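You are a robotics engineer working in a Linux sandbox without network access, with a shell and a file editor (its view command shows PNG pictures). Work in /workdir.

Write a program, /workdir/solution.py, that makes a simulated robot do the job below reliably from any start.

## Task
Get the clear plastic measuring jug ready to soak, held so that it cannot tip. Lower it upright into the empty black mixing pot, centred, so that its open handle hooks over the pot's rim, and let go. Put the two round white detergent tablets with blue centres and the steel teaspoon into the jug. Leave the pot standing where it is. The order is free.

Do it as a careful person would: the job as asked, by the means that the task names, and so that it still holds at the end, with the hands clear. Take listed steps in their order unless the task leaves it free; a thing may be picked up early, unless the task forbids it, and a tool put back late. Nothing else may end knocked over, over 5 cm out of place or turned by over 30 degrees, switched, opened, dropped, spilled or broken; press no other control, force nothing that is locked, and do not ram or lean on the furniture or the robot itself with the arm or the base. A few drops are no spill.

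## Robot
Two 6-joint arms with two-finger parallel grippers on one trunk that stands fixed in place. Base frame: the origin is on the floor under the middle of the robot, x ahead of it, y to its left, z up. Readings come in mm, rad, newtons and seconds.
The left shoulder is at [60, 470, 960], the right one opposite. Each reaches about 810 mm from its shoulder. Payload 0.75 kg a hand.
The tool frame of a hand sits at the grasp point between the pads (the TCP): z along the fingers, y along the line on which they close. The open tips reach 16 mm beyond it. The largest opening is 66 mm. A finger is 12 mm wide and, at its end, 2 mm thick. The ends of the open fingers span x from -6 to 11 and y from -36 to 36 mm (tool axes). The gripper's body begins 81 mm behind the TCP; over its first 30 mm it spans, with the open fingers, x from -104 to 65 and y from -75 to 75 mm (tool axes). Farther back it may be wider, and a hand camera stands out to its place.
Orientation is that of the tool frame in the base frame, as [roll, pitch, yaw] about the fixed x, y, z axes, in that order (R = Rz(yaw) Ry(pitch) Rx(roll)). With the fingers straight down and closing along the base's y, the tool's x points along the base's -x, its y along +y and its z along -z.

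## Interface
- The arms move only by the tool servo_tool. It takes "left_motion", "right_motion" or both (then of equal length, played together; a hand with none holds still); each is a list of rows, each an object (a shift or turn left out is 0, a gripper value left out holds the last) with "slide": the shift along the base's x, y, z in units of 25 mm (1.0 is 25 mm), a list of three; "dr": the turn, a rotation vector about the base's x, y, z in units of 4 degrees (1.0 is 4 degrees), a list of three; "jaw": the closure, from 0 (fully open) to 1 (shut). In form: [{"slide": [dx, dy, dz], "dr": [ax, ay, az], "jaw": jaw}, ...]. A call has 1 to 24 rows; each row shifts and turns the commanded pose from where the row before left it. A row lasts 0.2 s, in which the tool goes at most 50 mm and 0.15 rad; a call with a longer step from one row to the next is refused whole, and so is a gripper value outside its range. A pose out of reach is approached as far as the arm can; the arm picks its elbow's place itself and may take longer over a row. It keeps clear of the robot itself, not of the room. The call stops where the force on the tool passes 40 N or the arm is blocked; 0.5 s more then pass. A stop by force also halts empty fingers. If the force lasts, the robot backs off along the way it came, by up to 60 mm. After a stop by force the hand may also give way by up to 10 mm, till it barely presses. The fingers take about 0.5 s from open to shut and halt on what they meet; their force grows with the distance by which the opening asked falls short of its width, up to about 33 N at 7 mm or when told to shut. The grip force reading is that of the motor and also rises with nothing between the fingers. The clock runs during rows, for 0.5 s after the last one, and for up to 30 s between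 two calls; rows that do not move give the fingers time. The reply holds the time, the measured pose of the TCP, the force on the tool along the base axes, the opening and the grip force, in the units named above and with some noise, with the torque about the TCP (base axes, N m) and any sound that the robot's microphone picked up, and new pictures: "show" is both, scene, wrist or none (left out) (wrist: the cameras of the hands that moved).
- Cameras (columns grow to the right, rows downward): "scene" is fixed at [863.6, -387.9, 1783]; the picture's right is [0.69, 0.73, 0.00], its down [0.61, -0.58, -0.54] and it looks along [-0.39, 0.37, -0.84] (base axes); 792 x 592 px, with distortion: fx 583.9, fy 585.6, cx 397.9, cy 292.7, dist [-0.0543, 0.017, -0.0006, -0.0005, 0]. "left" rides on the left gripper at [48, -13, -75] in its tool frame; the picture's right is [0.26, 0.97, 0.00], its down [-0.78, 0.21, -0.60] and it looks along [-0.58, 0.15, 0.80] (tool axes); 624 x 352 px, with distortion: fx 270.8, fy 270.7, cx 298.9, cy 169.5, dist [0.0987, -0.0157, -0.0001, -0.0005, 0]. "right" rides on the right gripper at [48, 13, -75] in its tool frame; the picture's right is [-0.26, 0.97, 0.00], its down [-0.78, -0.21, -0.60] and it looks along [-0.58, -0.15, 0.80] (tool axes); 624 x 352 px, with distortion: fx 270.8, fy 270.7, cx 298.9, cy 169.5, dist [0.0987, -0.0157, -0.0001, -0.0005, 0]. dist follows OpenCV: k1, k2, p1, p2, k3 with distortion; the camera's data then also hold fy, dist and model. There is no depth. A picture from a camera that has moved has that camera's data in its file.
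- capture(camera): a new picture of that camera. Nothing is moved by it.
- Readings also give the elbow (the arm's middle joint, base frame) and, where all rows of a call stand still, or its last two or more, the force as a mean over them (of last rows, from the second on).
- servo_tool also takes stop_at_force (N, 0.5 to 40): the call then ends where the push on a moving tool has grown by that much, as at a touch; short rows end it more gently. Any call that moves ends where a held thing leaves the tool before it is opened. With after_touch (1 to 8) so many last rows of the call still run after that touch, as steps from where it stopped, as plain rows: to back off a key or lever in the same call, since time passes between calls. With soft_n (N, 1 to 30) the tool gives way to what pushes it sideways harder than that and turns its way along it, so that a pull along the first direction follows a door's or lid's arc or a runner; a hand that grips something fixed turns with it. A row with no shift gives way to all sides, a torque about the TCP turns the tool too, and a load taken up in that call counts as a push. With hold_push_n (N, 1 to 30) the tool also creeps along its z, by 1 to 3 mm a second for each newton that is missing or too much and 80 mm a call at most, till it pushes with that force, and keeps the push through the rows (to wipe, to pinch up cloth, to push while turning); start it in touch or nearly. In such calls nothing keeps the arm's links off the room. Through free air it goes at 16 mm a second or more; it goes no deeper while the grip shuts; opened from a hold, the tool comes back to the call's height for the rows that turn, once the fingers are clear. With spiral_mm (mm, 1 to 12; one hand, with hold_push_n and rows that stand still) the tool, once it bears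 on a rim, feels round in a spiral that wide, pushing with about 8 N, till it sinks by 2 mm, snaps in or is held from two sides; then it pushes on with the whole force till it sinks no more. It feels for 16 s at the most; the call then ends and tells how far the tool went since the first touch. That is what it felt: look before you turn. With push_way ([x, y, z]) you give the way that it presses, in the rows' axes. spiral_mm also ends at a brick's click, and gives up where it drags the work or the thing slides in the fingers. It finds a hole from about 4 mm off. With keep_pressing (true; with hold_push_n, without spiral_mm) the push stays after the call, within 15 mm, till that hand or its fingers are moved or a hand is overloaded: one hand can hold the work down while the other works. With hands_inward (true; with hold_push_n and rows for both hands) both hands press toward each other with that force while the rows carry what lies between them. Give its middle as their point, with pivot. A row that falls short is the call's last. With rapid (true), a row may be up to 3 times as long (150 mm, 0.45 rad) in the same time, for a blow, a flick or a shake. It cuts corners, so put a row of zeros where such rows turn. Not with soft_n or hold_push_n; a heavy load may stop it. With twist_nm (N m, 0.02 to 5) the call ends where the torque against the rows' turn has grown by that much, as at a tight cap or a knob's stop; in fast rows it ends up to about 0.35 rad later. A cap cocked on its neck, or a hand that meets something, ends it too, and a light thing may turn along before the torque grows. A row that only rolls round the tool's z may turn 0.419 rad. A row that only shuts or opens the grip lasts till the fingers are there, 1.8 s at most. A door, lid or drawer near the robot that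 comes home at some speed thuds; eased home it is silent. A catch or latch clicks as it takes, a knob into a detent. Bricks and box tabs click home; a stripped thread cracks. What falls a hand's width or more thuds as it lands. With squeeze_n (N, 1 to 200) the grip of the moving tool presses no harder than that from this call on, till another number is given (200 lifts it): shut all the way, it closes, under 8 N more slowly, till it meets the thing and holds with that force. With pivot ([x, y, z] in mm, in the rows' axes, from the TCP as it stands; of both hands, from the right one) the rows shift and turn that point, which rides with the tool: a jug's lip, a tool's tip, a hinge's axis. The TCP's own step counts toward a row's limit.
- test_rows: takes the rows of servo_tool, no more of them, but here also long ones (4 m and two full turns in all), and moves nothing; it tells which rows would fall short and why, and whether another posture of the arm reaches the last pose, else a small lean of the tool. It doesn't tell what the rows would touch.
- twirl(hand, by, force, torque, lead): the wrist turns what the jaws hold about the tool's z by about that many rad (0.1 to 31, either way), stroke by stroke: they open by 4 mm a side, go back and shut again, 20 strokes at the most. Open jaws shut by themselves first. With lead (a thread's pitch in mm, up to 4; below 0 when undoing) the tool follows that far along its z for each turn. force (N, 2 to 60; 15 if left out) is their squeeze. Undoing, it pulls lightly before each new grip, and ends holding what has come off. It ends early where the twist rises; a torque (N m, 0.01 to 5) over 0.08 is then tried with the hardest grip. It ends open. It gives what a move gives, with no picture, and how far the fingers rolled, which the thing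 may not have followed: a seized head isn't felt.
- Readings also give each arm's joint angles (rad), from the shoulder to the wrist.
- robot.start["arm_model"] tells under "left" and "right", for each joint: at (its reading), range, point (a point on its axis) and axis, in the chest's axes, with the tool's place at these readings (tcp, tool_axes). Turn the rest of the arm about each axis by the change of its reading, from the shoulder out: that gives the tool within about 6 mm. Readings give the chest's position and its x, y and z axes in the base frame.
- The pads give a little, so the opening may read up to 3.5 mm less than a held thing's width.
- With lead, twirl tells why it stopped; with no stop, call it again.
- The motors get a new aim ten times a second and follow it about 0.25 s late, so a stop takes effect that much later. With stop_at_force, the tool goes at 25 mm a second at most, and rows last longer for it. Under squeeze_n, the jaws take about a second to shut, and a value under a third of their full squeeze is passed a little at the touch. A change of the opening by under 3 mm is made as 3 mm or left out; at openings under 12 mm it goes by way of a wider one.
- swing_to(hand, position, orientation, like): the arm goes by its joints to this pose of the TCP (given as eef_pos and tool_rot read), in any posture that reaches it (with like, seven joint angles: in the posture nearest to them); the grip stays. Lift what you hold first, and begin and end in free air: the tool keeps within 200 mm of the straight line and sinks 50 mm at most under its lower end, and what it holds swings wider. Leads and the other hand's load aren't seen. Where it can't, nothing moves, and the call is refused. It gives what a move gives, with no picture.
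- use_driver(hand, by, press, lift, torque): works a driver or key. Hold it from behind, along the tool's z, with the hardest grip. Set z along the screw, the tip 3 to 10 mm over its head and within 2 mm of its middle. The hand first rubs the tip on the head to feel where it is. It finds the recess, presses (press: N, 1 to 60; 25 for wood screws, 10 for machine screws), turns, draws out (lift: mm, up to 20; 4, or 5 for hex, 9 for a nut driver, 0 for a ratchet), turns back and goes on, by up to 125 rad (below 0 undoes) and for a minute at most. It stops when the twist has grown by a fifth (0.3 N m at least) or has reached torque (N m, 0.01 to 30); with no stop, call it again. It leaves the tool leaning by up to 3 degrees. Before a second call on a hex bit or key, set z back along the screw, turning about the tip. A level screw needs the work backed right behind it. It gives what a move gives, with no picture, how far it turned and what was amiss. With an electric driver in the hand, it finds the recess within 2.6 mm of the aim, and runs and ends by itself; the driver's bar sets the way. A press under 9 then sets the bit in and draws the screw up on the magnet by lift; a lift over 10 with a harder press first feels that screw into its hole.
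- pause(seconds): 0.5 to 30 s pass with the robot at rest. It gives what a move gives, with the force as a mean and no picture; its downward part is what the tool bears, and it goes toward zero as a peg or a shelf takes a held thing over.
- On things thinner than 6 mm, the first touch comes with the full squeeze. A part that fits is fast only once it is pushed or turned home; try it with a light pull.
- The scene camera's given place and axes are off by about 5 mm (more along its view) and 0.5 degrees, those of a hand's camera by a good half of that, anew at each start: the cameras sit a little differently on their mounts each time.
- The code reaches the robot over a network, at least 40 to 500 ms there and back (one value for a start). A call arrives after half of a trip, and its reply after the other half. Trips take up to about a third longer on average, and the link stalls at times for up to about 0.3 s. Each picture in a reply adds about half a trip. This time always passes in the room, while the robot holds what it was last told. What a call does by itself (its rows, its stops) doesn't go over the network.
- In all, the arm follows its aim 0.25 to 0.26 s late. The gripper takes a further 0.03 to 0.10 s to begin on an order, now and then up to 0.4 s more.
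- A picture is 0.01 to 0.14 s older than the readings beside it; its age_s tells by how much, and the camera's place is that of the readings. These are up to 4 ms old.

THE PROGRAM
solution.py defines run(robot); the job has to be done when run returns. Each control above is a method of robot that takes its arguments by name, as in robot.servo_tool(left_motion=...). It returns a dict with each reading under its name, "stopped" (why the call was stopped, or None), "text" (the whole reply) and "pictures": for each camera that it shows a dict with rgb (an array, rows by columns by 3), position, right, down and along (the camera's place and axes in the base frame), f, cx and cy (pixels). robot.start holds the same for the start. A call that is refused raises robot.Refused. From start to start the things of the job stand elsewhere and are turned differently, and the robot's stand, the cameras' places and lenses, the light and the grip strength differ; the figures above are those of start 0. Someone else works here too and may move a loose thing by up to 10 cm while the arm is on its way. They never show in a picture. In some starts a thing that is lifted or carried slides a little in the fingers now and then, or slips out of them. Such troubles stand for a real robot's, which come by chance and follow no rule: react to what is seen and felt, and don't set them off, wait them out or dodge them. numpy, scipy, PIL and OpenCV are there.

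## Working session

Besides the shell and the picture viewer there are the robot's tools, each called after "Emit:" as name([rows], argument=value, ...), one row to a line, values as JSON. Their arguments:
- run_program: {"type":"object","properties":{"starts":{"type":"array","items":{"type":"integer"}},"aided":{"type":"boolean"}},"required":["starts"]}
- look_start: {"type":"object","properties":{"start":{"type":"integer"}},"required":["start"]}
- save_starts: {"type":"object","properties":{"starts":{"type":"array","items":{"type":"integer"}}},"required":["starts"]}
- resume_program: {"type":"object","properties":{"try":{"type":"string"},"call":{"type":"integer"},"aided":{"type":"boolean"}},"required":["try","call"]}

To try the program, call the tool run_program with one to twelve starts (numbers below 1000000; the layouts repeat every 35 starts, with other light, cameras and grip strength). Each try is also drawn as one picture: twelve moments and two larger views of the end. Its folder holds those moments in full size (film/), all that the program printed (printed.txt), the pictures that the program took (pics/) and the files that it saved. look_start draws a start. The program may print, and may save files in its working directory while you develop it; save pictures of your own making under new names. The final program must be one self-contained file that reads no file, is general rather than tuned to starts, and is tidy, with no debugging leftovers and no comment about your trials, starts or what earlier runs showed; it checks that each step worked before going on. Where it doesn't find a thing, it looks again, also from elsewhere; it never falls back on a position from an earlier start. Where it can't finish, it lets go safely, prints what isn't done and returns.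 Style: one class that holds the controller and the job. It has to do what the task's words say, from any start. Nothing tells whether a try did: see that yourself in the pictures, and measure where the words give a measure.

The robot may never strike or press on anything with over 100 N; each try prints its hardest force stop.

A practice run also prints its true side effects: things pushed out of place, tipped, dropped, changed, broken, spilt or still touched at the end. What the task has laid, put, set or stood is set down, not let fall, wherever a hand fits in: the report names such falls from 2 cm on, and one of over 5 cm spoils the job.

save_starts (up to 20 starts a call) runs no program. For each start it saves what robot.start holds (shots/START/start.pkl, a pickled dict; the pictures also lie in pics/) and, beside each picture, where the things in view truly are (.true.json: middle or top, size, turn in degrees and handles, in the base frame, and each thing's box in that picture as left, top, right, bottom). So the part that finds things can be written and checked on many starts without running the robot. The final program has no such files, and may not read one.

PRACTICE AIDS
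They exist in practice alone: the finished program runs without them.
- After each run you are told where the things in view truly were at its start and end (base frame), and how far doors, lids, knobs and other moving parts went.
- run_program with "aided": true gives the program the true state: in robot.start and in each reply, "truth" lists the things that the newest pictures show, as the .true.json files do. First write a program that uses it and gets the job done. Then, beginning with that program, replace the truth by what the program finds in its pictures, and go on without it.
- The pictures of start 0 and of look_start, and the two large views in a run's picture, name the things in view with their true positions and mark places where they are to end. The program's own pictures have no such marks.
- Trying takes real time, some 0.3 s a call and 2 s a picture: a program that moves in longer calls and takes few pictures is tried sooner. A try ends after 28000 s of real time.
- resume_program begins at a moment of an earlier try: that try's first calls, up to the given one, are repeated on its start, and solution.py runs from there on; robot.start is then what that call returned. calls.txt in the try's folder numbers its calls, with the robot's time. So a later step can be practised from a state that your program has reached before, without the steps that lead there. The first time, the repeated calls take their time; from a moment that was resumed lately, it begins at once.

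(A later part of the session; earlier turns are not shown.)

```bash
cd /workdir; cat src/e_job.py
```

```text
# ---------------------------------------------------------------- controller and job

SEAT = (21.0, 33.0)      # lowest and highest that the jug's base comes to rest above the pot's
OFF_CENTRE = 4.0         # with the jug this far toward its handle, its spout has as much room
OVER_RIM = POT_HEIGHT + 27
ROUNDS = 14


class SoakJob:
    """A step that fails raises RuntimeError; the job then makes things safe, looks and tries anew."""

    def __init__(self, robot):
        self.robot = robot
        self.reading = robot.start
        self.things = []
        self.seat = None                     # the jug's pose in the pot's frame, once it is there
        self.left_at = None                  # the same, as measured when the jug was let go
        self.pot_afar = None                 # the pot's pose as the scene camera sees it
        self.lowerings = 0                   # how often the jug has been taken to the pot
        self.visits = []                     # arm and place, whenever a hand went for a thing in vain
        self.tried = []                      # tool poses of the grasps that have been tried
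        self.left_to_do = {'tablet': 2, 'spoon': 1}
        self.slipped_in = []                 # names of things that left the fingers over the jug
        self.arms = [self.make_arm(side) for side in ('left', 'right')]
        self.scene_eye = np.array(robot.start['pictures']['scene']['position'], float)

    # ------------------------------------------------------------ moving

    def make_arm(self, side):
        start = self.robot.start
        shoulder = (np.array(start['chest position'])
                    + np.array(start['arm_model'][side]['point'][1]) @ np.array(start['chest axes']))
        arm = SimpleNamespace(side=side, shoulder=shoulder, held=None, grip=None, taken_at=None,
                              pot=None, home=shift(shoulder + [240, 0, 200]) @ attitude(0, 0, 0))
        arm.aim, arm.lag, arm.drag = self.tool(arm), SAG, np.zeros(6)
        arm.camera = self.camera_mount(arm, start['pictures'][side])
        return arm

    def other(self, arm):
        return self.arms[arm is self.arms[0]]

    def tool(self, arm):
        roll, pitch, yaw = self.reading[arm.side + '_tool_rot']
        return (shift(self.reading[arm.side + '_eef_pos'])
                @ turn(Z, yaw) @ turn(Y, pitch) @ turn(X, roll))

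    def opening(self, arm):
        return self.reading[arm.side + '_width']

    def joints(self, arm):
        return to_joints(arm.shoulder, self.tool(arm))

    def send(self, arm, rows, **options):
        """Plays the rows. Tells why they were stopped, if they were."""
        for first in range(0, len(rows), 24):
            self.reading = self.robot.servo_tool(
                **{arm.side + '_motion': rows[first:first + 24]}, **options)
            if self.reading['stopped']:
                arm.aim, arm.lag = self.tool(arm), SAG
                return self.reading['stopped']
        return None

    def set_fingers(self, arm, opening, squeeze=200):
        stopped = self.send(arm, [{'jaw': 1 - opening / 66}, {}], squeeze_n=squeeze)
        if stopped:
            raise RuntimeError(stopped)

    def rows_along(self, arm, path):
        """Rows through joint angles, aimed beyond them by what the joints are known to trail."""
        before, rows = self.joints(arm), []
        for q in path:
            arm.drag = np.clip(arm.drag + (q - before) / 0.003, -1, 1)
            before, angles = q, q + arm.lag + FRICTION * arm.drag
            angles[2] = max(angles[2], 0.12)
            aim = to_frames(arm.shoulder, angles)[1]
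            d = difference(aim, arm.aim)
            count = int(max(norm(d[:3]) / 48, norm(d[3:]) / 0.145)) + 1
            rows += [{'slide': (d[:3] / 25 / count).tolist(),
                      'dr': (d[3:] / (4 * DEG) / count).tolist()}] * count
            arm.aim = aim
        return rows

    def follow(self, arm, path, learn=0.7):
        """Runs through joint angles. It goes on after a stop that a straight arm accounts for."""
        for _ in range(6):
            stopped = self.send(arm, self.rows_along(arm, path))
            if not stopped or 'force' not in stopped or self.joints(arm)[2] > STRAIGHT:
                break
            path = path[norm(path - self.joints(arm)).argmin():]
        if stopped or 'leant on' in self.reading['text']:
            raise RuntimeError(stopped or f'the {arm.side} arm touches something')
        arm.lag = np.clip(arm.lag + learn * (path[-1] - self.joints(arm)), -0.07, 0.07)

    def paced(self, arm, path, pace):
        """The same path of joint angles, in steps of at most `pace` mm, with gentle ends."""
        poses = to_frames(arm.shoulder, path)[1]
        steps = np.array([difference(b, a) for a, b in zip(poses, poses[1:])])
        lengths = [norm(steps[:, :3]), 300 * norm(steps[:, 3:]), 120 * norm(np.diff(path, axis=0))]
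        way = np.r_[0, np.cumsum(np.max(lengths, 0) + 1e-6)]
        count = int(way[-1] / pace) + 3
        speed = np.minimum(np.minimum(np.arange(count) + 0.7, count - 0.3 - np.arange(count)), 2.7)
        at = np.cumsum(speed) / speed.sum() * way[-1]
        return np.stack([np.interp(at, way, angles) for angles in path.T], -1)

    def go_through(self, arm, poses, pace):
        if slack(arm.shoulder, poses[-1]) < -0.04:
            raise RuntimeError('a pose is out of reach')
        path = to_joints(arm.shoulder, np.array([self.tool(arm), *poses]))
        self.follow(arm, self.paced(arm, path, pace))

    def glide(self, arm, goal, pace, within):
        """Moves the tool straight to the goal, and corrects until it is within so many mm."""
        start, lag = self.tool(arm), arm.lag
        steps = np.linspace(0, 1, 9)[1:, None] * difference(goal, start)
        self.go_through(arm, nudged(start, steps), pace)
        misses = []
        while True:
            d = difference(goal, self.tool(arm))
            misses.append(max(norm(d[:3]), 120 * norm(d[3:])))
            if misses[-1] < within or len(misses) > 6:
                return
            if len(misses) > 2 and min(misses[-2:]) > max(0.85 * misses[-3], 3.5):
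                arm.lag = lag                # something bears the hand: do not press on
                return self.ease(arm)
            self.follow(arm, [to_joints(arm.shoulder, goal)])

    def ease(self, arm):
        """Stops pressing, and stays."""
        self.follow(arm, [self.joints(arm)], learn=0)

    def feel_down(self, arm, goal, highest, lowest, firm):
        """Lowers the tool to where it is borne, between two heights reckoned from the goal.

        It counts as borne once it stays `firm` mm above its aim.
        """
        height = place(self.tool(arm) - goal)[2]
        while height > lowest - firm:
            height -= 2
            step = shift(height * Z) @ goal
            self.follow(arm, [to_joints(arm.shoulder, step)], learn=0.3 * (height > highest))
            if place(self.tool(arm) - step)[2] > firm + shortfall(highest, height + firm):
                break
        self.ease(arm)

    def rise(self, arm, by):
        lifts = shift(np.linspace(0, by, 7)[1:, None] * Z)
        self.go_through(arm, pulled_in(arm.shoulder, lifts @ self.tool(arm), self.tool(arm)), 14)

    def travel(self, arm, goal):
        """Takes the hand to the goal, rising as far as it must to keep clear of everything."""
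        start, points = self.tool(arm), self.body(arm)
        routes = []
        for level in np.arange(BENCH, BENCH + 400, 30):
            raised = [pulled_in(arm.shoulder, shift(shortfall(place(T)[2], level) * Z) @ T, T)
                      for T in (start, goal)]
            q = to_joints(arm.shoulder, np.array([start, *raised, goal]))
            q[1:3] = np.clip(q[1:3], LOWEST + 0.03, HIGHEST - 0.03)
            path = np.concatenate([np.linspace(a, b, 16) for a, b in zip(q, q[1:])])
            poses = to_frames(arm.shoulder, path)[1]
            gaps = self.clearance(arm, poses, points)
            wanted = np.minimum(np.minimum(gaps[0] - 1 + norm(place(poses - start)) / 4,
                                           gaps[-1] - 1 + norm(place(poses - goal)) / 4), 45)
            routes.append((min((gaps - wanted).min(), 0), -level, path))
            if routes[-1][0] == 0:
                break
        path = max(routes, key=lambda route: route[:2])[2]
        self.follow(arm, self.paced(arm, path, 24 if arm.held else 36))

    def away(self, arm):
        return norm(place(self.tool(arm) - arm.home)) > 40

    def park(self, arm):
        if self.away(arm):
            self.travel(arm, arm.home)

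    # ------------------------------------------------------------ room to move

    def thing(self, name):
        return next((thing for thing in self.things if thing.name == name), None)

    def body(self, arm):
        """Points on the hand and on what it holds, in tool axes."""
        held = [apply(arm.grip, BODIES[arm.held.name])] if arm.held else []
        return np.concatenate([hand_points(self.opening(arm)), *held])

    def arm_gap(self, arm, T, points):
        """Distance of points from an arm whose tool is at T."""
        wrist, body, tip = apply(T, [[0, 0, -HAND], [-20, 0, -110], TIP])
        return np.minimum.reduce([rod_gap(points, elbow_at(arm.shoulder, T), wrist) - LIMB,
                                  rod_gap(points, wrist, tip) - LIMB, norm(points - body) - 110])

    def gap(self, arm, points, but=()):
        """For each set of points, its least distance from the things and from the other arm."""
        gaps = [self.arm_gap(self.other(arm), self.tool(self.other(arm)), points)]
        for thing in self.things:
            if not any(thing is t for t in (arm.held, *but)):
                gaps += [drum_gap(points, apply(thing.pose, x * X), radius, height)
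                         for x, radius, height in DRUMS[thing.name]]
        return np.min([gap.min(-1) for gap in gaps], 0)

    def clearance(self, arm, poses, points, but=(), bench=BENCH):
        """For each tool pose, the room round the forearm and round points given in tool axes."""
        forearm = np.linspace(elbow_at(arm.shoulder, poses), apply(poses, -HAND * Z), 9, axis=-2)
        points = apply(poses, points)
        return np.minimum.reduce([self.gap(arm, points, but), self.gap(arm, forearm) - LIMB,
                                  points[..., 2].min(-1) - bench])

    def effort(self, arm, poses, start):
        """A measure of how far the joints turn between two poses."""
        return norm(to_joints(arm.shoulder, poses) - to_joints(arm.shoulder, start))

    # ------------------------------------------------------------ seeing

    def camera_mount(self, arm, picture):
        """The camera's pose in tool axes, corrected by where it sees the fingertips."""
        view, T = find_edges(make_view(picture)), self.tool(arm)
        fingers, quality = track([view], finger_outline(self.opening(arm)), T, [2.5] * 3 + [0.004] * 3)
        camera = shift(view.eye - (place(fingers - T) if quality > 0.55 else 0))
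        camera[:3, :3] = view.axes
        return inverse(T) @ camera

    def look(self, viewer=None):
        """A view from an arm's camera, or from the scene camera, with the robot masked out."""
        name = viewer.side if viewer else 'scene'
        view = make_view(self.robot.capture(camera=name)['pictures'][name])
        for arm in self.arms:
            T = self.tool(arm)
            if arm is viewer:
                view.eye = place(T @ arm.camera)
            else:
                around = grid([-35, 35], [-35, 35], [-35, 35])
                wrist = apply(T, around - HAND * Z)
                hide(view, np.r_[elbow_at(arm.shoulder, T) + around, wrist])
                hide(view, np.r_[apply(T, grid([-35, 55], [-75, 75], [-75])), wrist])
                hide(view, apply(T, HOUSING))
            for part in finger_parts(self.opening(arm)):
                hide(view, apply(T, part))
        return find_edges(view)

    def viewpoints(self, arm, target, distance, aim):
        """Tool poses from which the hand's camera sees the target, with their sights and costs."""
        azimuth, tilt, roll = grid(range(-75, 76, 15), range(-24, 73, 8), range(-150, 181, 30)).T * DEG
        R = attitude(heading(target - arm.shoulder) + azimuth, tilt, roll)
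        sights = apply(R, arm.camera[:3, :3] @ unit(np.array(aim, float)))
        poses = shift(target - distance * sights - apply(R, place(arm.camera))) @ R
        keep = (slack(arm.shoulder, poses) > 0.1) & (sights[:, 2] < -0.1)
        room = self.clearance(arm, poses[keep], self.body(arm)[::3])
        keep[keep] = room > 20
        if not keep.any():
            raise RuntimeError('the hand cannot look there')
        costs = shortfall(room[room > 20], 60) ** 2 / 10 + strain(arm.shoulder, poses[keep]) / 2
        return poses[keep], sights[keep], costs

    def go_and_look(self, arm, target, distance, like, seen=(), steep=40):
        """Looks down at the target from a pose that is much like the given one."""
        poses, sights, costs = self.viewpoints(arm, target, distance, (0, -0.12, 1))
        lines = target - sights[:, None] * np.linspace(40, distance, 8)[:, None]
        costs += (shortfall(self.gap(arm, lines, seen), 30) + steep * (1 + sights[:, 2])
                  + 15 * self.effort(arm, poses, like))
        self.set_fingers(arm, 66)
        self.travel(arm, poses[costs.argmin()])
        return self.look(arm)

    def refind(self, view, thing, prior, off, askew):
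        """The thing's pose in a view, if it is about `off` mm from where it was expected."""
        for wide, least in ((off, FAINT), (2 * off, CLEAR)):
            spread = [wide, wide, min(wide, 8), askew, askew, (askew + 0.02) * (thing.name in HANDLED)]
            T, quality = track([view], thing.outline, prior, spread)
            if quality > least[thing.name] and looks_like(view, thing.name, T, if_hidden=True):
                return T
        return None

    def bench_views(self):
        """Views of the bench: first the scene camera's, then the hands' from several places."""
        for arm in self.arms:
            self.park(arm)
        yield self.look()
        for x, inward in ((560, 330), (420, 430), (680, 250), (520, 120)):
            for arm in self.arms:
                target = np.array([x, arm.shoulder[1] - inward * np.sign(arm.shoulder[1]), BENCH])
                yield self.go_and_look(arm, target, 400, arm.home, self.things)
                self.park(arm)

    def count(self, name):
        return sum(thing.name == name for thing in self.things)

    def note(self, name, things, most=1):
        """Adds the found things that are not known yet, up to so many of the kind."""
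        for thing in things:
            apart = {name: 34, 'pot': 75 * (name != 'jug')}
            if self.count(name) < most and all(
                    norm(place(thing.pose - known.pose)[:2]) >= apart.get(known.name, 0)
                    for known in self.things):
< truncated lines 296-474 >
...  options += [(costs[i, j], arm, grasps[j], spins[i], over[i, j]) for i, j in
                        zip(*np.unravel_index(np.argsort(costs, None)[:150], costs.shape))]
        for cost, arm, grasp, spin, over in sorted(options, key=lambda option: option[0]):
            path = self.carry_path(arm, jug.pose, inverse(grasp), over @ inverse(grasp), spin)
            points = np.r_[hand_points(4), apply(inverse(grasp), BODIES['jug'])]
            if cost < 1000 and (self.seat is not None or (
                    slack(arm.shoulder, path).min() > 0
                    and np.abs(np.diff(to_joints(arm.shoulder, path), axis=0)).max() < 1
                    and self.clearance(arm, path[9:], points, [jug]).min() > 8)):
                return arm, grasp, spin, over
        raise RuntimeError('no hand can take the jug to the pot')

    def post_watcher(self, watcher, pot, carrier_poses):
        """Sets the free hand where its camera sees the pot from the side, out of the way."""
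        target, carrier = place(pot.pose) + 165 * Z, self.other(watcher)
        poses, sights, costs = self.viewpoints(watcher, target, 310, Z)
        points = apply(poses, self.body(watcher)[::3])
        lines = target - sights[:, None] * np.linspace(60, 310, 6)[:, None]
        for T in carrier_poses:
            costs += shortfall(self.arm_gap(carrier, T, points).min(-1), 70) ** 2 / 20
            costs += shortfall(self.arm_gap(carrier, T, lines).min(-1), 40) / 2
        to_scene = unit(self.scene_eye - target)
        scene_line = target + to_scene * np.linspace(0, 400, 9)[:, None]
        costs += [shortfall(self.arm_gap(watcher, T, scene_line).min(), 90) / 2 for T in poses]
        costs += (100 * np.abs(sights[:, 2] + 0.6) + 30 * (unit(sights[:, :2]) @ unit(to_scene[:2])) ** 2
                  + 8 * self.effort(watcher, poses, watcher.home)
                  + 40 * np.abs(apply(poses, watcher.camera[:3, 0]) - place(poses))[:, 2])
        self.set_fingers(watcher, 66)
        self.travel(watcher, poses[costs.argmin()])

    def jug_from_pot(self, cameras, expected, off):
        """The jug's pose in the pot's frame. A camera's error drops out, as it sees both."""
        views = []
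        for camera in cameras:
            view = self.look(camera.arm)
            pot = self.refind(view, self.thing('pot'), camera.pot, camera.off,
                              0.003 + 0.003 * camera.off * bool(camera.arm))
            if pot is not None:
                camera.pot, camera.off, to_pot = pot, 4, inverse(pot)
                view.eye, view.axes = apply(to_pot, view.eye), to_pot[:3, :3] @ view.axes
                views.append(view)
        if not views:
            raise RuntimeError('the pot is not where it was')
        near, wide = (track(views, jug_outside(place(expected)[2]), expected,
                            [s, s, s, 0.005 * s, 0.005 * s, 0.06]) for s in (off, 16))
        pose, quality = near if near[1] > wide[1] - 0.02 - 0.06 * (off < 10) else wide
        if quality < FAINT['jug'] - 0.03:
            raise RuntimeError('the jug is not seen over the pot')
        return pose

    def sight_jug(self, arm, cameras, off):
        """Sees the held jug against the pot, and notes both as this arm has to reckon them."""
        self.check_grip(arm)
        pot, held = self.thing('pot'), self.tool(arm) @ arm.grip
        seen = self.jug_from_pot(cameras, inverse(pot.pose) @ held, off)
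        self.realign(pot, shift(place(held - seen)))
        arm.grip = inverse(self.tool(arm)) @ pot.pose @ seen
        return seen

    def lower_jug(self, arm, cameras, stages):
        """Centres the jug at each of these heights in turn, then lowers it until the pot bears it."""
        for step in range(14):
            seen = self.sight_jug(arm, cameras, 4 if step else 15)
            centred = turn(Z, heading(seen[:3, 0])) @ shift(OFF_CENTRE * X)
            if norm(place(centred - seen)[:2]) < 4.5 and lean(seen) < 2.5 * DEG:
                stages = stages[1:]
            height = stages[0] if stages else SEAT[1] + 4
            goal = self.thing('pot').pose @ shift(height * Z) @ centred @ inverse(arm.grip)
            self.glide(arm, goal, 7, 2)
            if not stages:
                return self.feel_down(arm, goal, -3, SEAT[0] - SEAT[1] - 2, 2.5)
        raise RuntimeError('the jug could not be centred')

    def seat_jug(self):
        """Takes the jug by its rim and stands it in the pot, or sets it straight there."""
        jug, pot = self.thing('jug'), self.thing('pot')
        arm, grasp, _, _ = self.plan_carry(self.arms, jug, pot)
        self.size_up(arm, jug, grasp)
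        arm, grasp, spin, over = self.plan_carry([arm], jug, pot)
        self.close_in(arm, jug, grasp, 75, 30)
        self.glide(arm, jug.pose @ grasp, 6, 2)
        self.grip(arm, jug, inverse(jug.pose) @ self.tool(arm))
        self.lowerings, self.left_at = self.lowerings + 1, None
        stages = [72, SEAT[1] + 11]
        if self.seat is None:
            self.go_through(arm, self.carry_path(arm, jug.pose, arm.grip, over @ arm.grip, spin), 16)
            stages = [OVER_RIM, POT_HEIGHT + 9, 108] + stages
        else:
            self.rise(arm, 20)
        jug.pose = self.tool(arm) @ arm.grip
        self.post_watcher(self.other(arm), pot, [over, shift(-POT_HEIGHT * Z) @ over])
        cameras = [SimpleNamespace(arm=viewer, pot=self.pot_afar, off=15)
                   for viewer in (None, self.other(arm))]
        self.lower_jug(arm, cameras, stages)
        seen = self.sight_jug(arm, cameras, 4)
        if lean(seen) > 2 * DEG:             # the fingers weigh on the rim and rock the jug
            self.glide(arm, shift(55 * lean(seen) * Z) @ self.tool(arm), 5, 1.5)
        jug.pose = pot.pose @ seen
        self.let_go(arm)
        self.rise(arm, 50)
        self.left_at = self.jug_from_pot(cameras, seen, 4)

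    def seated(self):
        """Whether the jug is home in the pot. It is set straight once or twice if it leans."""
        return (self.seat is not None and place(self.seat)[2] < SEAT[1] + 7
                and lean(self.seat) < (4.5 + 1.5 * self.lowerings) * DEG)

    # ------------------------------------------------------------ the tablets and the spoon

    def plan_release(self, arm, name, grip, start):
        """Cost, entry pose and release pose that take a held thing as deep as the hand fits."""
        held, mouth = apply(grip, BODIES[name]), apply(self.thing('jug').pose, JUG_HEIGHT * Z)
        azimuth, tilt, roll = grid(range(-45, 46, 15), range(0, 86, 6), range(-160, 181, 20)).T * DEG
        R = attitude(heading(mouth - arm.shoulder) + azimuth, tilt, roll)
        R = shift(-apply(R, held.mean(0))) @ R
        R = R[(norm(apply(R, held)[..., :2]).max(-1) < 50)
              & (slack(arm.shoulder, shift(mouth - 15 * Z) @ R) > 0)]
        if not len(R):
            return np.inf, None, None
        poses = (shift(grid(*[range(-16, 17, 8)] * 2, [0]))[:, None] @ R).reshape(-1, 4, 4)
        hand = hand_points(48 if name == 'tablet' else 20)
        points = apply(poses, np.r_[held, hand]).astype(np.float32)
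        height = (mouth_floor(points) - points[..., 2]).max(-1)
        lowest = points[:, :len(held), 2].min(-1) + height
        over_mouth = norm(points[:, :len(held), :2]).max(-1) < 42
        release = shift(mouth + (height[:, None] - JUG_HEIGHT) * Z) @ poses
        entry = shift(shortfall(lowest, JUG_HEIGHT + 28)[:, None] * Z) @ release
        costs = (lowest + strain(arm.shoulder, release, entry)
                 + 1000 * ~(over_mouth | (lowest < JUG_HEIGHT - 45))
                 + 6 * self.effort(arm, release, start))
        return min(zip(costs, entry, release), key=lambda option: option[0])

    def plan_loading(self, arms, thing):
        """The arm and the grasp with which a thing goes into the jug most easily."""
        options = []
        for arm in arms:
            grasps, costs = self.grasp_costs(arm, thing)
            if thing.name == 'spoon':
                costs += 120 * grasps[:, 2, 1] ** 2 - 50 * np.abs(grasps[:, 0, 2])
                kinds = 2 * (grasps[:, 0, 2] > 0) + (grasps[:, 0, 0] > 0)
            else:
                costs += 40 * (1 + grasps[:, 2, 2])
                kinds = to_joints(arm.shoulder, thing.pose @ grasps)[:, 5] // 2
            for kind in set(kinds):
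                best = np.where(kinds == kind, costs, np.inf).argmin()
                release = self.plan_release(arm, thing.name, inverse(grasps[best]),
                                            thing.pose @ grasps[best])
                options.append((costs[best] + release[0], arm, grasps[best]))
        cost, arm, grasp = min(options, key=lambda option: option[0], default=(np.inf, None, None))
        if cost > 1000:
            raise RuntimeError(f'no hand can take the {thing.name} to the jug')
        return arm, grasp

    def pick_up(self, arm, thing, grasp):
        self.size_up(arm, thing, grasp)
        arm, grasp = self.plan_loading([arm], thing)
        self.close_in(arm, thing, grasp, 60, 26)
        goal = thing.pose @ grasp
        if thing.name == 'spoon':
            self.glide(arm, goal @ shift(-10 * Z), 5, 2)
            self.feel_down(arm, goal, 5, -10, 6)
            if abs(grasp[2, 1]) > 0.1:       # the lower finger leaves the bench as the fingers close
                self.set_fingers(arm, 13)
                self.feel_down(arm, goal, 5, -10, 6)
        else:
            self.glide(arm, goal, 6, 2.5)
        self.grip(arm, thing, grasp)
        self.rise(arm, 35)
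        self.check_grip(arm)

    def refind_stack(self, view, off, askew):
        """The pose in a view of the pot that holds the jug, from their rims, and its quality."""
        rims = np.r_[ring(78.4, POT_HEIGHT, 60), ring(71.2, POT_HEIGHT, 30),
                     loop(apply(self.seat, jug_rim()[:, :3]))]
        return track([view], rims, self.thing('pot').pose, [off, off, off, askew, askew, 0])

    def look_into_jug(self, arm):
        """Notes where this arm has to take things, and checks that the jug still sits as it did."""
        jug, pot = self.thing('jug'), self.thing('pot')
        view = self.go_and_look(arm, apply(jug.pose, JUG_HEIGHT * Z), 200, self.tool(arm),
                                [jug, pot], steep=300)
        arm.pot, quality = self.refind_stack(view, 12, 0.03)
        if quality < CLEAR['pot']:
            raise RuntimeError('the pot with the jug is not where it was')
        self.realign(pot, arm.pot)

    def look_at_load(self, arm):
        """Sees how the thing lies in the fingers. Gives the view, with the thing masked out."""
        view, thing = self.look(arm), arm.held
        if thing.name == 'spoon' and self.opening(arm) < 3.2:       # it has rolled onto its faces
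            roll = turn(X, np.arctan(arm.grip[1, 1] / (1e-9 - arm.grip[1, 2])))
            arm.grip = arm.grip @ shift(10 * Z) @ roll @ shift(-10 * Z)
        T, quality = track([view], thing.outline, self.tool(arm) @ arm.grip, [3, 3, 3, 0.1, 0.1, 0.1])
        if quality > FAINT[thing.name]:
            arm.grip = inverse(self.tool(arm)) @ T
        hide(view, apply(self.tool(arm) @ arm.grip, BODIES[thing.name]))
        return find_edges(view)

    def put_in_jug(self, arm):
        thing, jug, pot = arm.held, self.thing('jug'), self.thing('pot')
        self.look_at_load(arm)
        self.realign(pot, arm.pot)
        mouth = apply(jug.pose, JUG_HEIGHT * Z)
        cost, entry, release = self.plan_release(arm, thing.name, arm.grip, self.tool(arm))
        if cost > 1000:
            raise RuntimeError(f'the {thing.name} lies badly in the fingers')
        self.travel(arm, entry)
        self.check_grip(arm)
        T, quality = self.refind_stack(self.look_at_load(arm), 5, 0.015)
        if quality < CLEAR['pot']:
            afar = self.refind(self.look(), pot, self.pot_afar, 4, 0.003)
            if afar is None or norm(place(afar - self.pot_afar)) > 7:
                raise RuntimeError('the pot is not where it was')
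        if quality > 0.3:
            self.realign(pot, T)
        error = shift(apply(jug.pose, JUG_HEIGHT * Z) - mouth)
        self.glide(arm, error @ entry, 8, 3)
        self.glide(arm, error @ release, 8, 3)
        self.check_grip(arm)
        self.let_go(arm)
        self.things = [other for other in self.things if other is not thing]
        self.left_to_do[thing.name] -= 1
        self.rise(arm, shortfall(apply(release, TIP)[2], mouth[2] + 30))

    def load_jug(self):
        """Puts what is known to lie on the bench into the jug. False if nothing could be tried."""
        def order(thing):
            return self.failures(thing, self.arms), thing.name == 'spoon', place(thing.pose)[0]

        tried_any = False
        loose = [thing for thing in self.things if thing.name in self.left_to_do and order(thing)[0] < 5]
        for thing in sorted(loose, key=order):
            arm, grasp = self.attempt(self.plan_loading, self.arms, thing) or (None, None)
            if arm:
                tried_any = True
                self.park(self.other(arm))
                if arm.pot is None:
                    self.look_into_jug(arm)
                self.pick_up(arm, thing, grasp)
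                self.put_in_jug(arm)
                self.look_into_jug(arm)
        return tried_any

    # ------------------------------------------------------------ the whole job

    def next_steps(self):
        """Looks over the bench and does what can be done. Tells whether to go on or to end."""
        self.survey({})
        if not (self.thing('pot') and self.thing('jug')):
            raise RuntimeError('the pot or the jug is not seen')
        if not self.seated():
            self.seat_jug()
            return 'go on'
        for name in self.left_to_do:
            self.left_to_do[name] = max(self.left_to_do[name], self.count(name))
        if self.load_jug():
            return 'go on'
        if any(self.count(name) < left for name, left in self.left_to_do.items()):
            self.survey(self.left_to_do)
            if self.seated() and self.load_jug():
                return 'go on'
        return 'end'

    def run(self):
        for _ in range(ROUNDS):
            outcome = self.attempt(self.next_steps)
            if outcome is None:
                self.make_safe()
            elif outcome == 'end':
                break
        for arm in self.arms:
            self.attempt(self.park, arm)
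        undone = [] if self.seated() else ['the jug is not seen standing upright in the pot']
        for name, left in self.left_to_do.items():
            left = max(left - self.slipped_in.count(name), self.count(name))
            undone += [f'{left} {name}(s) not put into the jug'] * (left > 0)
        print('Not done: ' + '; '.join(undone) if undone else
              'Done: the jug stands in the pot, with both tablets and the teaspoon in it.')


def run(robot):
    SoakJob(robot).run()
```

```bash
cd /workdir; sed -n 294,476p src/e_job.py
```

```text
                    norm(place(thing.pose - known.pose)[:2]) >= apart.get(known.name, 0)
                    for known in self.things):
                self.things.append(thing)

    def survey(self, needed):
        """Finds everything anew, and keeps looking while one of the needed things is missing."""
        self.things, self.seat = [], None
        for arm in self.arms:
            arm.pot = None
        for view in self.bench_views():
            self.note('pot', search(view, 'pot'))
            pot = self.thing('pot')
            if pot and not self.thing('jug'):
                beside = [jug for jug in search(view, 'jug') if norm(place(jug.pose - pot.pose)) > 100]
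                inside = search_pot(view, pot.pose, self.left_at) if self.lowerings else []
                self.note('jug', clearest_first(beside + inside))
                jug = self.thing('jug')
                if jug and jug.outline is not OUTLINES['jug']:
                    self.seat = inverse(pot.pose) @ jug.pose
            if pot:
                self.pot_afar = pot.pose
                hide(view, apply(pot.pose, np.r_[60 * circle(12), 77 * circle(12) + POT_HEIGHT * Z]))
            self.note('tablet', search(view, 'tablet'), 2)
            self.note('spoon', search(view, 'spoon'))
            if all(self.count(name) >= n for name, n in {'pot': 1, 'jug': 1, **needed}.items()):
                return

    # ------------------------------------------------------------ taking and letting go

    def failures(self, thing, arms):
        """How often these arms went for a thing where it lies now, and did not get hold of it."""
        return sum(any(arm is a for a in arms) and norm(at - place(thing.pose)) < 30
                   for arm, at in self.visits)

    def grasp_costs(self, arm, thing):
        """The grasps of a thing that the arm can reach, with a cost for each."""
        grasps = GRASPS[thing.name]
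        poses = thing.pose @ grasps
        costs = strain(arm.shoulder, poses, poses @ shift(-60 * Z))
        grasps, poses, costs = grasps[costs < 1000], poses[costs < 1000], costs[costs < 1000]
        hand = hand_points(OPENING[thing.name])
        gap = np.minimum.reduce([
            self.clearance(arm, poses, hand, [thing], bench=0),
            *(self.clearance(arm, poses @ shift(-back * Z), hand_points(66), [thing], bench=0) + 2
              for back in (25, 45, 70)),
            apply(grasps, hand[hand[:, 2] < -50])[..., 2].min(-1) + 4])
        if thing.name == 'jug':
            gap = np.minimum(gap, rod_gap(apply(grasps, hand), HANDLE[0], HANDLE[6]).min(-1) - 6)
        costs += shortfall(gap, 18) ** 2 / 3 + 25 * shortfall(gap, 10) + 1000 * (gap < 3)
        sight = unit(place(thing.pose) - place(poses @ shift(-26 * Z) @ arm.camera))
        costs += 150 * shortfall(-sight[:, 2], 0.5) * (thing.name == 'spoon')
        costs += 100 * self.failures(thing, [arm])
        for T in self.tried:
            costs += 15 * (norm(place(poses - T)) < 30) * (self.effort(arm, poses, T) < 0.3)
        return grasps, costs + 2 * self.effort(arm, poses, self.tool(arm))

    def size_up(self, arm, thing, grasp):
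        """Takes a first look at a thing from the hand that is to grasp it."""
        self.visits.append((arm, place(thing.pose)))
        middle = apply(thing.pose, BODIES[thing.name]).mean(0)
        around = [thing, self.thing('pot')] if self.seat is not None and thing.name == 'jug' else [thing]
        view = self.go_and_look(arm, middle, 300 if thing.name == 'jug' else 220,
                                thing.pose @ grasp, around)
        self.follow_up(view, thing, 14, 0.04)

    def follow_up(self, view, thing, off, askew):
        T = self.refind(view, thing, thing.pose, off, askew)
        if T is None:
            raise RuntimeError(f'the {thing.name} is not where it was')
        self.realign(thing, T)

    def realign(self, thing, T):
        """Takes T as the thing's pose. All else shifts with it, as the error is the viewer's."""
        top = DRUMS[thing.name][0][2] * Z
        error = shift(apply(T, top) - apply(thing.pose, top))
        for other in self.things:
            other.pose = T if other is thing else error @ other.pose
        if thing.name == 'pot' and self.seat is not None:
            self.thing('jug').pose = T @ self.seat

    def close_in(self, arm, thing, grasp, far, near):
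        """Brings the open fingers to within `near` mm of the grasp, looking again as they come."""
        self.tried.append(thing.pose @ grasp)
        self.travel(arm, thing.pose @ grasp @ shift(-far * Z))
        self.follow_up(self.look(arm), thing, 7, 0.025)
        for _ in range(3):
            before = thing.pose @ grasp
            self.glide(arm, before @ shift(-near * Z), 12, 2.5)
            self.follow_up(self.look(arm), thing, 3, 0.012)
            if norm(apply(thing.pose @ grasp, TIP) - apply(before, TIP)) < 5:
                break
        self.set_fingers(arm, OPENING[thing.name])

    def holds(self, arm):
        low, high = HELD_OPENING[arm.held.name]
        return low < self.opening(arm) < high

    def check_grip(self, arm):
        if not self.holds(arm):
            raise RuntimeError(f'the {arm.held.name} is not in the fingers')

    def grip(self, arm, thing, grasp):
        self.set_fingers(arm, 0, 18 if thing.name == 'tablet' else 200)
        arm.held, arm.grip, arm.taken_at = thing, inverse(grasp), self.tool(arm)
        self.check_grip(arm)
        self.visits.pop()

    def let_go(self, arm):
        self.set_fingers(arm, min(self.opening(arm) + (8 if self.opening(arm) > 20 else 15), 66))
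        arm.held = None

    def put_back(self, arm):
        """Sets what the hand holds down where it was taken."""
        above = shift(14 * Z) @ arm.taken_at
        if norm(place(self.tool(arm) - arm.taken_at)[:2]) > 30:
            if arm.held.name == 'jug':
                start, spin = self.tool(arm) @ arm.grip, difference(above, self.tool(arm))[5]
                self.go_through(arm, self.carry_path(arm, start, arm.grip, above @ arm.grip, spin), 16)
            else:
                self.rise(arm, 20 + 2 * shortfall(self.clearance(arm, self.tool(arm), self.body(arm)), 10))
                self.travel(arm, pulled_in(arm.shoulder, shift(20 * Z) @ above, above))
        self.glide(arm, above, 8, 4)
        self.feel_down(arm, arm.taken_at, 10, -2, 4)
        self.let_go(arm)

    def make_safe(self):
        """Empties the hands and draws them back."""
        for arm in sorted(self.arms, key=lambda arm: arm.held is not None):
            for _ in range(3):
                if arm.held and self.holds(arm):
                    self.attempt(self.put_back, arm)
            if arm.held and self.seat is not None and norm(
                    place(self.tool(arm) @ arm.grip - self.thing('jug').pose)[:2]) < 80:
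                self.slipped_in.append(arm.held.name)
            if arm.held or self.opening(arm) < 10:
                self.attempt(self.let_go, arm)
            if self.away(arm):
                self.attempt(self.rise, arm, 70)
                self.attempt(self.park, arm)

    def attempt(self, step, *arguments):
        """Runs a step. Gives its result, or None if it failed."""
        try:
            return step(*arguments)
        except (RuntimeError, self.robot.Refused) as trouble:
            print('Trouble:', trouble)
            return None

    # ------------------------------------------------------------ the jug

    def carry_path(self, arm, start, grip, end, spin):
        """Tool poses that take the upright jug over the pot's height from one pose to another."""
        a, b = place(start), place(end)
        level = max(a[2], b[2], min(a[2], b[2]) + 30)
        corners = [a, [*a[:2], level], [*b[:2], level], b]
        if a[2] > b[2]:
            corners[1][2] = corners[2][2] = max(level, b[2] + OVER_RIM - 10)
        points = np.concatenate([np.linspace(p, q, 10) for p, q in zip(corners, corners[1:])])
        spins = np.r_[np.zeros(10), np.linspace(0, spin, 10), np.full(10, spin)]
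        poses = shift(points) @ turn(Z, spins) @ shift(-a) @ start
        return pulled_in(arm.shoulder, poses @ inverse(grip), *poses[[0, -1]] @ inverse(grip))

    def plan_carry(self, arms, jug, pot):
        """The arm, the grasp and the turn with which the jug goes into the pot most easily."""
        spins = np.arange(-150, 151, 10) * DEG * (self.seat is None)
        handle = apply(shift(place(pot.pose - jug.pose)) @ jug.pose @ turn(Z, spins), 95 * X)
        turning = 6 * np.abs(spins)
        for thing in self.things:            # the handle must not bar the way to the small things
            if thing.name in self.left_to_do:
                turning += shortfall(norm(handle - place(thing.pose)), 135)
        options = []
        for arm in arms:
            grasps, costs = self.grasp_costs(arm, jug)
            over = (shift(place(pot.pose) + OVER_RIM * Z) @ turn(Z, spins)[:, None]
                    @ shift(-place(jug.pose)) @ jug.pose @ grasps)
            effort = self.effort(arm, over, jug.pose @ grasps)
            costs = (costs + turning[:, None] + 4 * effort + 1000 * (effort > 4)
                     + strain(arm.shoulder, over, shift(-POT_HEIGHT * Z) @ over)
                     + 300 * shortfall(slack(arm.shoulder, shift(20 * Z) @ over), 0.15)
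                     + 120 * shortfall(-grasps[:, 2, 2], 0.8) ** 1.5)
            options += [(costs[i, j], arm, grasps[j], spins[i], over[i, j]) for i, j in
                        zip(*np.unravel_index(np.argsort(costs, None)[:150], costs.shape))]
        for cost, arm, grasp, spin, over in sorted(options, key=lambda option: option[0]):
```

```bash
cd /workdir; cat src/a_geometry.py src/b_shapes.py
```

```text
"""Stands the measuring jug in the mixing pot, then puts the tablets and the teaspoon into it.

Things are found by laying outlines of their shapes over the edges in the pictures. The scene
camera tells roughly where they are; every grasp and release is then steered by a hand's camera,
so that errors in the arm's readings cancel. Lengths are in mm, angles in rad, poses 4 x 4.
"""
import itertools
from types import SimpleNamespace

import cv2
import numpy as np
from scipy.spatial.transform import Rotation

X, Y, Z = np.eye(3)
DEG = np.pi / 180
BENCH = 860.0                                # nominal height of the bench top
WORKSPACE = ((250, 830), (-500, 500))        # x and y that the hands can serve


# ---------------------------------------------------------------- geometry

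def norm(v):
    return np.linalg.norm(v, axis=-1)


def unit(v):
    return v / (norm(v)[..., None] + 1e-9)


def dot(a, b):
    return np.sum(a * b, axis=-1, keepdims=True)


def grid(*axes):
    return np.array(list(itertools.product(*axes)), float)


def heading(v):
    return np.arctan2(v[..., 1], v[..., 0])


def shift(p):
    p = np.asarray(p, float)
    T = np.tile(np.eye(4), p.shape[:-1] + (1, 1))
    T[..., :3, 3] = p
    return T


def turn(axis, angle=1.0):
    v = np.asarray(angle, float)[..., None] * axis
    T = shift(0 * v)
    T[..., :3, :3] = Rotation.from_rotvec(v.reshape(-1, 3)).as_matrix().reshape(v.shape + (3,))
    return T


def place(T):
    return T[..., :3, 3]


def apply(T, points):
    return np.asarray(points, float) @ np.swapaxes(T[..., :3, :3], -1, -2) + (
        place(T)[..., None, :] if np.ndim(points) > 1 else place(T))


def nudged(T, d):
    """T shifted by d[:3] and turned about its own origin by d[3:], both in base axes."""
    return shift(place(T) + d[..., :3]) @ turn(d[..., 3:]) @ shift(-place(T)) @ T


def difference(A, B):
    """The nudge that takes B to A."""
    return np.r_[place(A) - place(B), Rotation.from_matrix(A[:3, :3] @ B[:3, :3].T).as_rotvec()]


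def levelled(T):
    return shift(place(T)) @ turn(Z, heading(T[:3, 0]))


def lean(T):
    return np.arccos(np.clip(T[..., 2, 2], -1, 1))


inverse = np.linalg.inv


# ---------------------------------------------------------------- shapes
# An outline is a table of rows: point, direction, two half axes of the section round the point
# (zero for a sharp edge), the way that it faces (zero if seen from all sides) and a weight.

def edge(points, weight=1.0):
    points = np.asarray(points, float)
    return np.c_[points, unit(np.gradient(points, axis=0)), np.zeros((len(points), 9)),
                 np.full(len(points), weight)]


def circle(count):
    a = (np.arange(count) + 0.5) * 2 * np.pi / count
    return np.c_[np.cos(a), np.sin(a), 0 * a]


def loop(points, weight=1.0):
    return edge(np.r_[points[-1:], points, points[:1]], weight)[1:-1]


def ring(radius, height, count, weight=1.0, solid=False):
    rows = loop(circle(count) * radius + height * Z, weight)
    rows[:, 12:15] = circle(count) * solid
    return rows


def tube(points, wide, thick):
    """Both flanks of a rod whose middle line lies in the x-z plane."""
    rows = edge(points)
    rows[:, 6:9] = np.reshape(wide, (-1, 1)) * Y
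    rows[:, 9:12] = np.reshape(thick, (-1, 1)) * np.cross(rows[:, 3:6], Y)
    other = rows.copy()
    other[:, 3:6] *= -1
    return np.r_[rows, other]


def cone(low, high, count):
    """Flanks of a cone between two pairs of radius and height."""
    radius, height = np.linspace(low, high, count).T
    return tube(np.outer(height, Z), radius, radius)


def jug_rim(spout=11.8):
    """The jug stands on its origin, with the spout toward -x and the handle toward +x."""
    off = np.abs(heading(-circle(56)))[:, None]
    bulge = spout * np.clip(1 - (np.hypot(off, 0.08) - 0.08) / 0.66, 0, 1) ** 2.3
    return ring(58.9 + bulge, JUG_HEIGHT, 56)


def jug_wall(low):
    """The jug's outline from this height up to near its rim."""
    flanks = cone(*((49.9 + 0.067 * z, z) for z in (max(low, 8), 118)), 10)
    return flanks if low > 0 else np.r_[ring(48.6, 1, 32), flanks]


def pot_outline(density):
    return np.r_[ring(78.4, POT_HEIGHT, 20 * density), ring(71.2, POT_HEIGHT, 20 * density),
                 ring(60.6, 0, 18 * density, solid=True), cone((61.8, 10), (74.5, 115), 5 * density)]


def spoon_middle(x):
    """The middle line of the spoon, whose bowl lies toward +x."""
    z = np.interp(x, [-70, -52, -38, -15, 10, 24, 30], [4.3, 1.5, 2.6, 8, 11.8, 11, 8])
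    return np.stack([x, 0 * x, z], -1)


def spoon_outline():
    c = circle(30)
    bowl = loop(np.c_[47.4 + 21.8 * c[:, 0], 14.5 * c[:, 1] * (1 - 0.09 * c[:, 0]), [8.2] * 30])
    x = np.linspace(-67, 19, 18)
    return np.r_[bowl[c[:, 0] > -0.98], edge([[-70, y, 4.3] for y in (-2, 0, 2)]),
                 tube(spoon_middle(x), np.interp(x, [-66, -45, -15, 10], [5, 4.4, 2.5, 1.4]), 1)]


def finger_outline(opening):
    along = np.linspace(0.06, 0.7, 10)[:, None]
    front, back = np.array([8, 0, 16.2]), np.array([-1.4, 0, 16.2])
    lines = [(front + 3.1 * Y) * (1 - along) + along * [19.7, 26, -40],
             back * (1 - along) + along * [-21.9, 5.7, -40],
             front + (back - front) * np.linspace(0.2, 0.8, 6)[:, None]]
    return np.concatenate([edge((line + opening / 2 * Y) * [1, side, 1])
                           for line in lines for side in (-1, 1)])


JUG_HEIGHT, POT_HEIGHT = 145.0, 135.0
HANDLE = np.array([[x, 0, 132] for x in (63, 68, 74, 79)]
                  + [[84, 0, 131], [90.5, 0, 127], [94.4, 0, 120]]
                  + [[95, 0, z] for z in np.linspace(113, 37, 8)])
HANDLED = ('jug', 'spoon')                   # the things whose turn can be seen
ROUND_JUG = np.r_[jug_rim(0), jug_wall(0)]
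JUG_TOP = np.r_[jug_rim(), tube(HANDLE, 10.4, 4.8)]
PLAIN_TABLET = np.r_[ring(19.4, 15, 32), ring(19, 2, 32, 0.6, solid=True),
                     cone((19.5, 5), (19.5, 11), 3)]
OUTLINES = {
    'jug': np.r_[JUG_TOP, jug_wall(0)],
    'pot': pot_outline(2),
    'tablet': np.r_[PLAIN_TABLET, ring(8.2, 16.6, 24)],
    'spoon': spoon_outline(),
}


def jug_outside(height):
    """What shows of the jug's outline when its base is at this height in the pot."""
    return np.r_[JUG_TOP, jug_wall(min(POT_HEIGHT - height - 16 * (height < 120), 100))]
```

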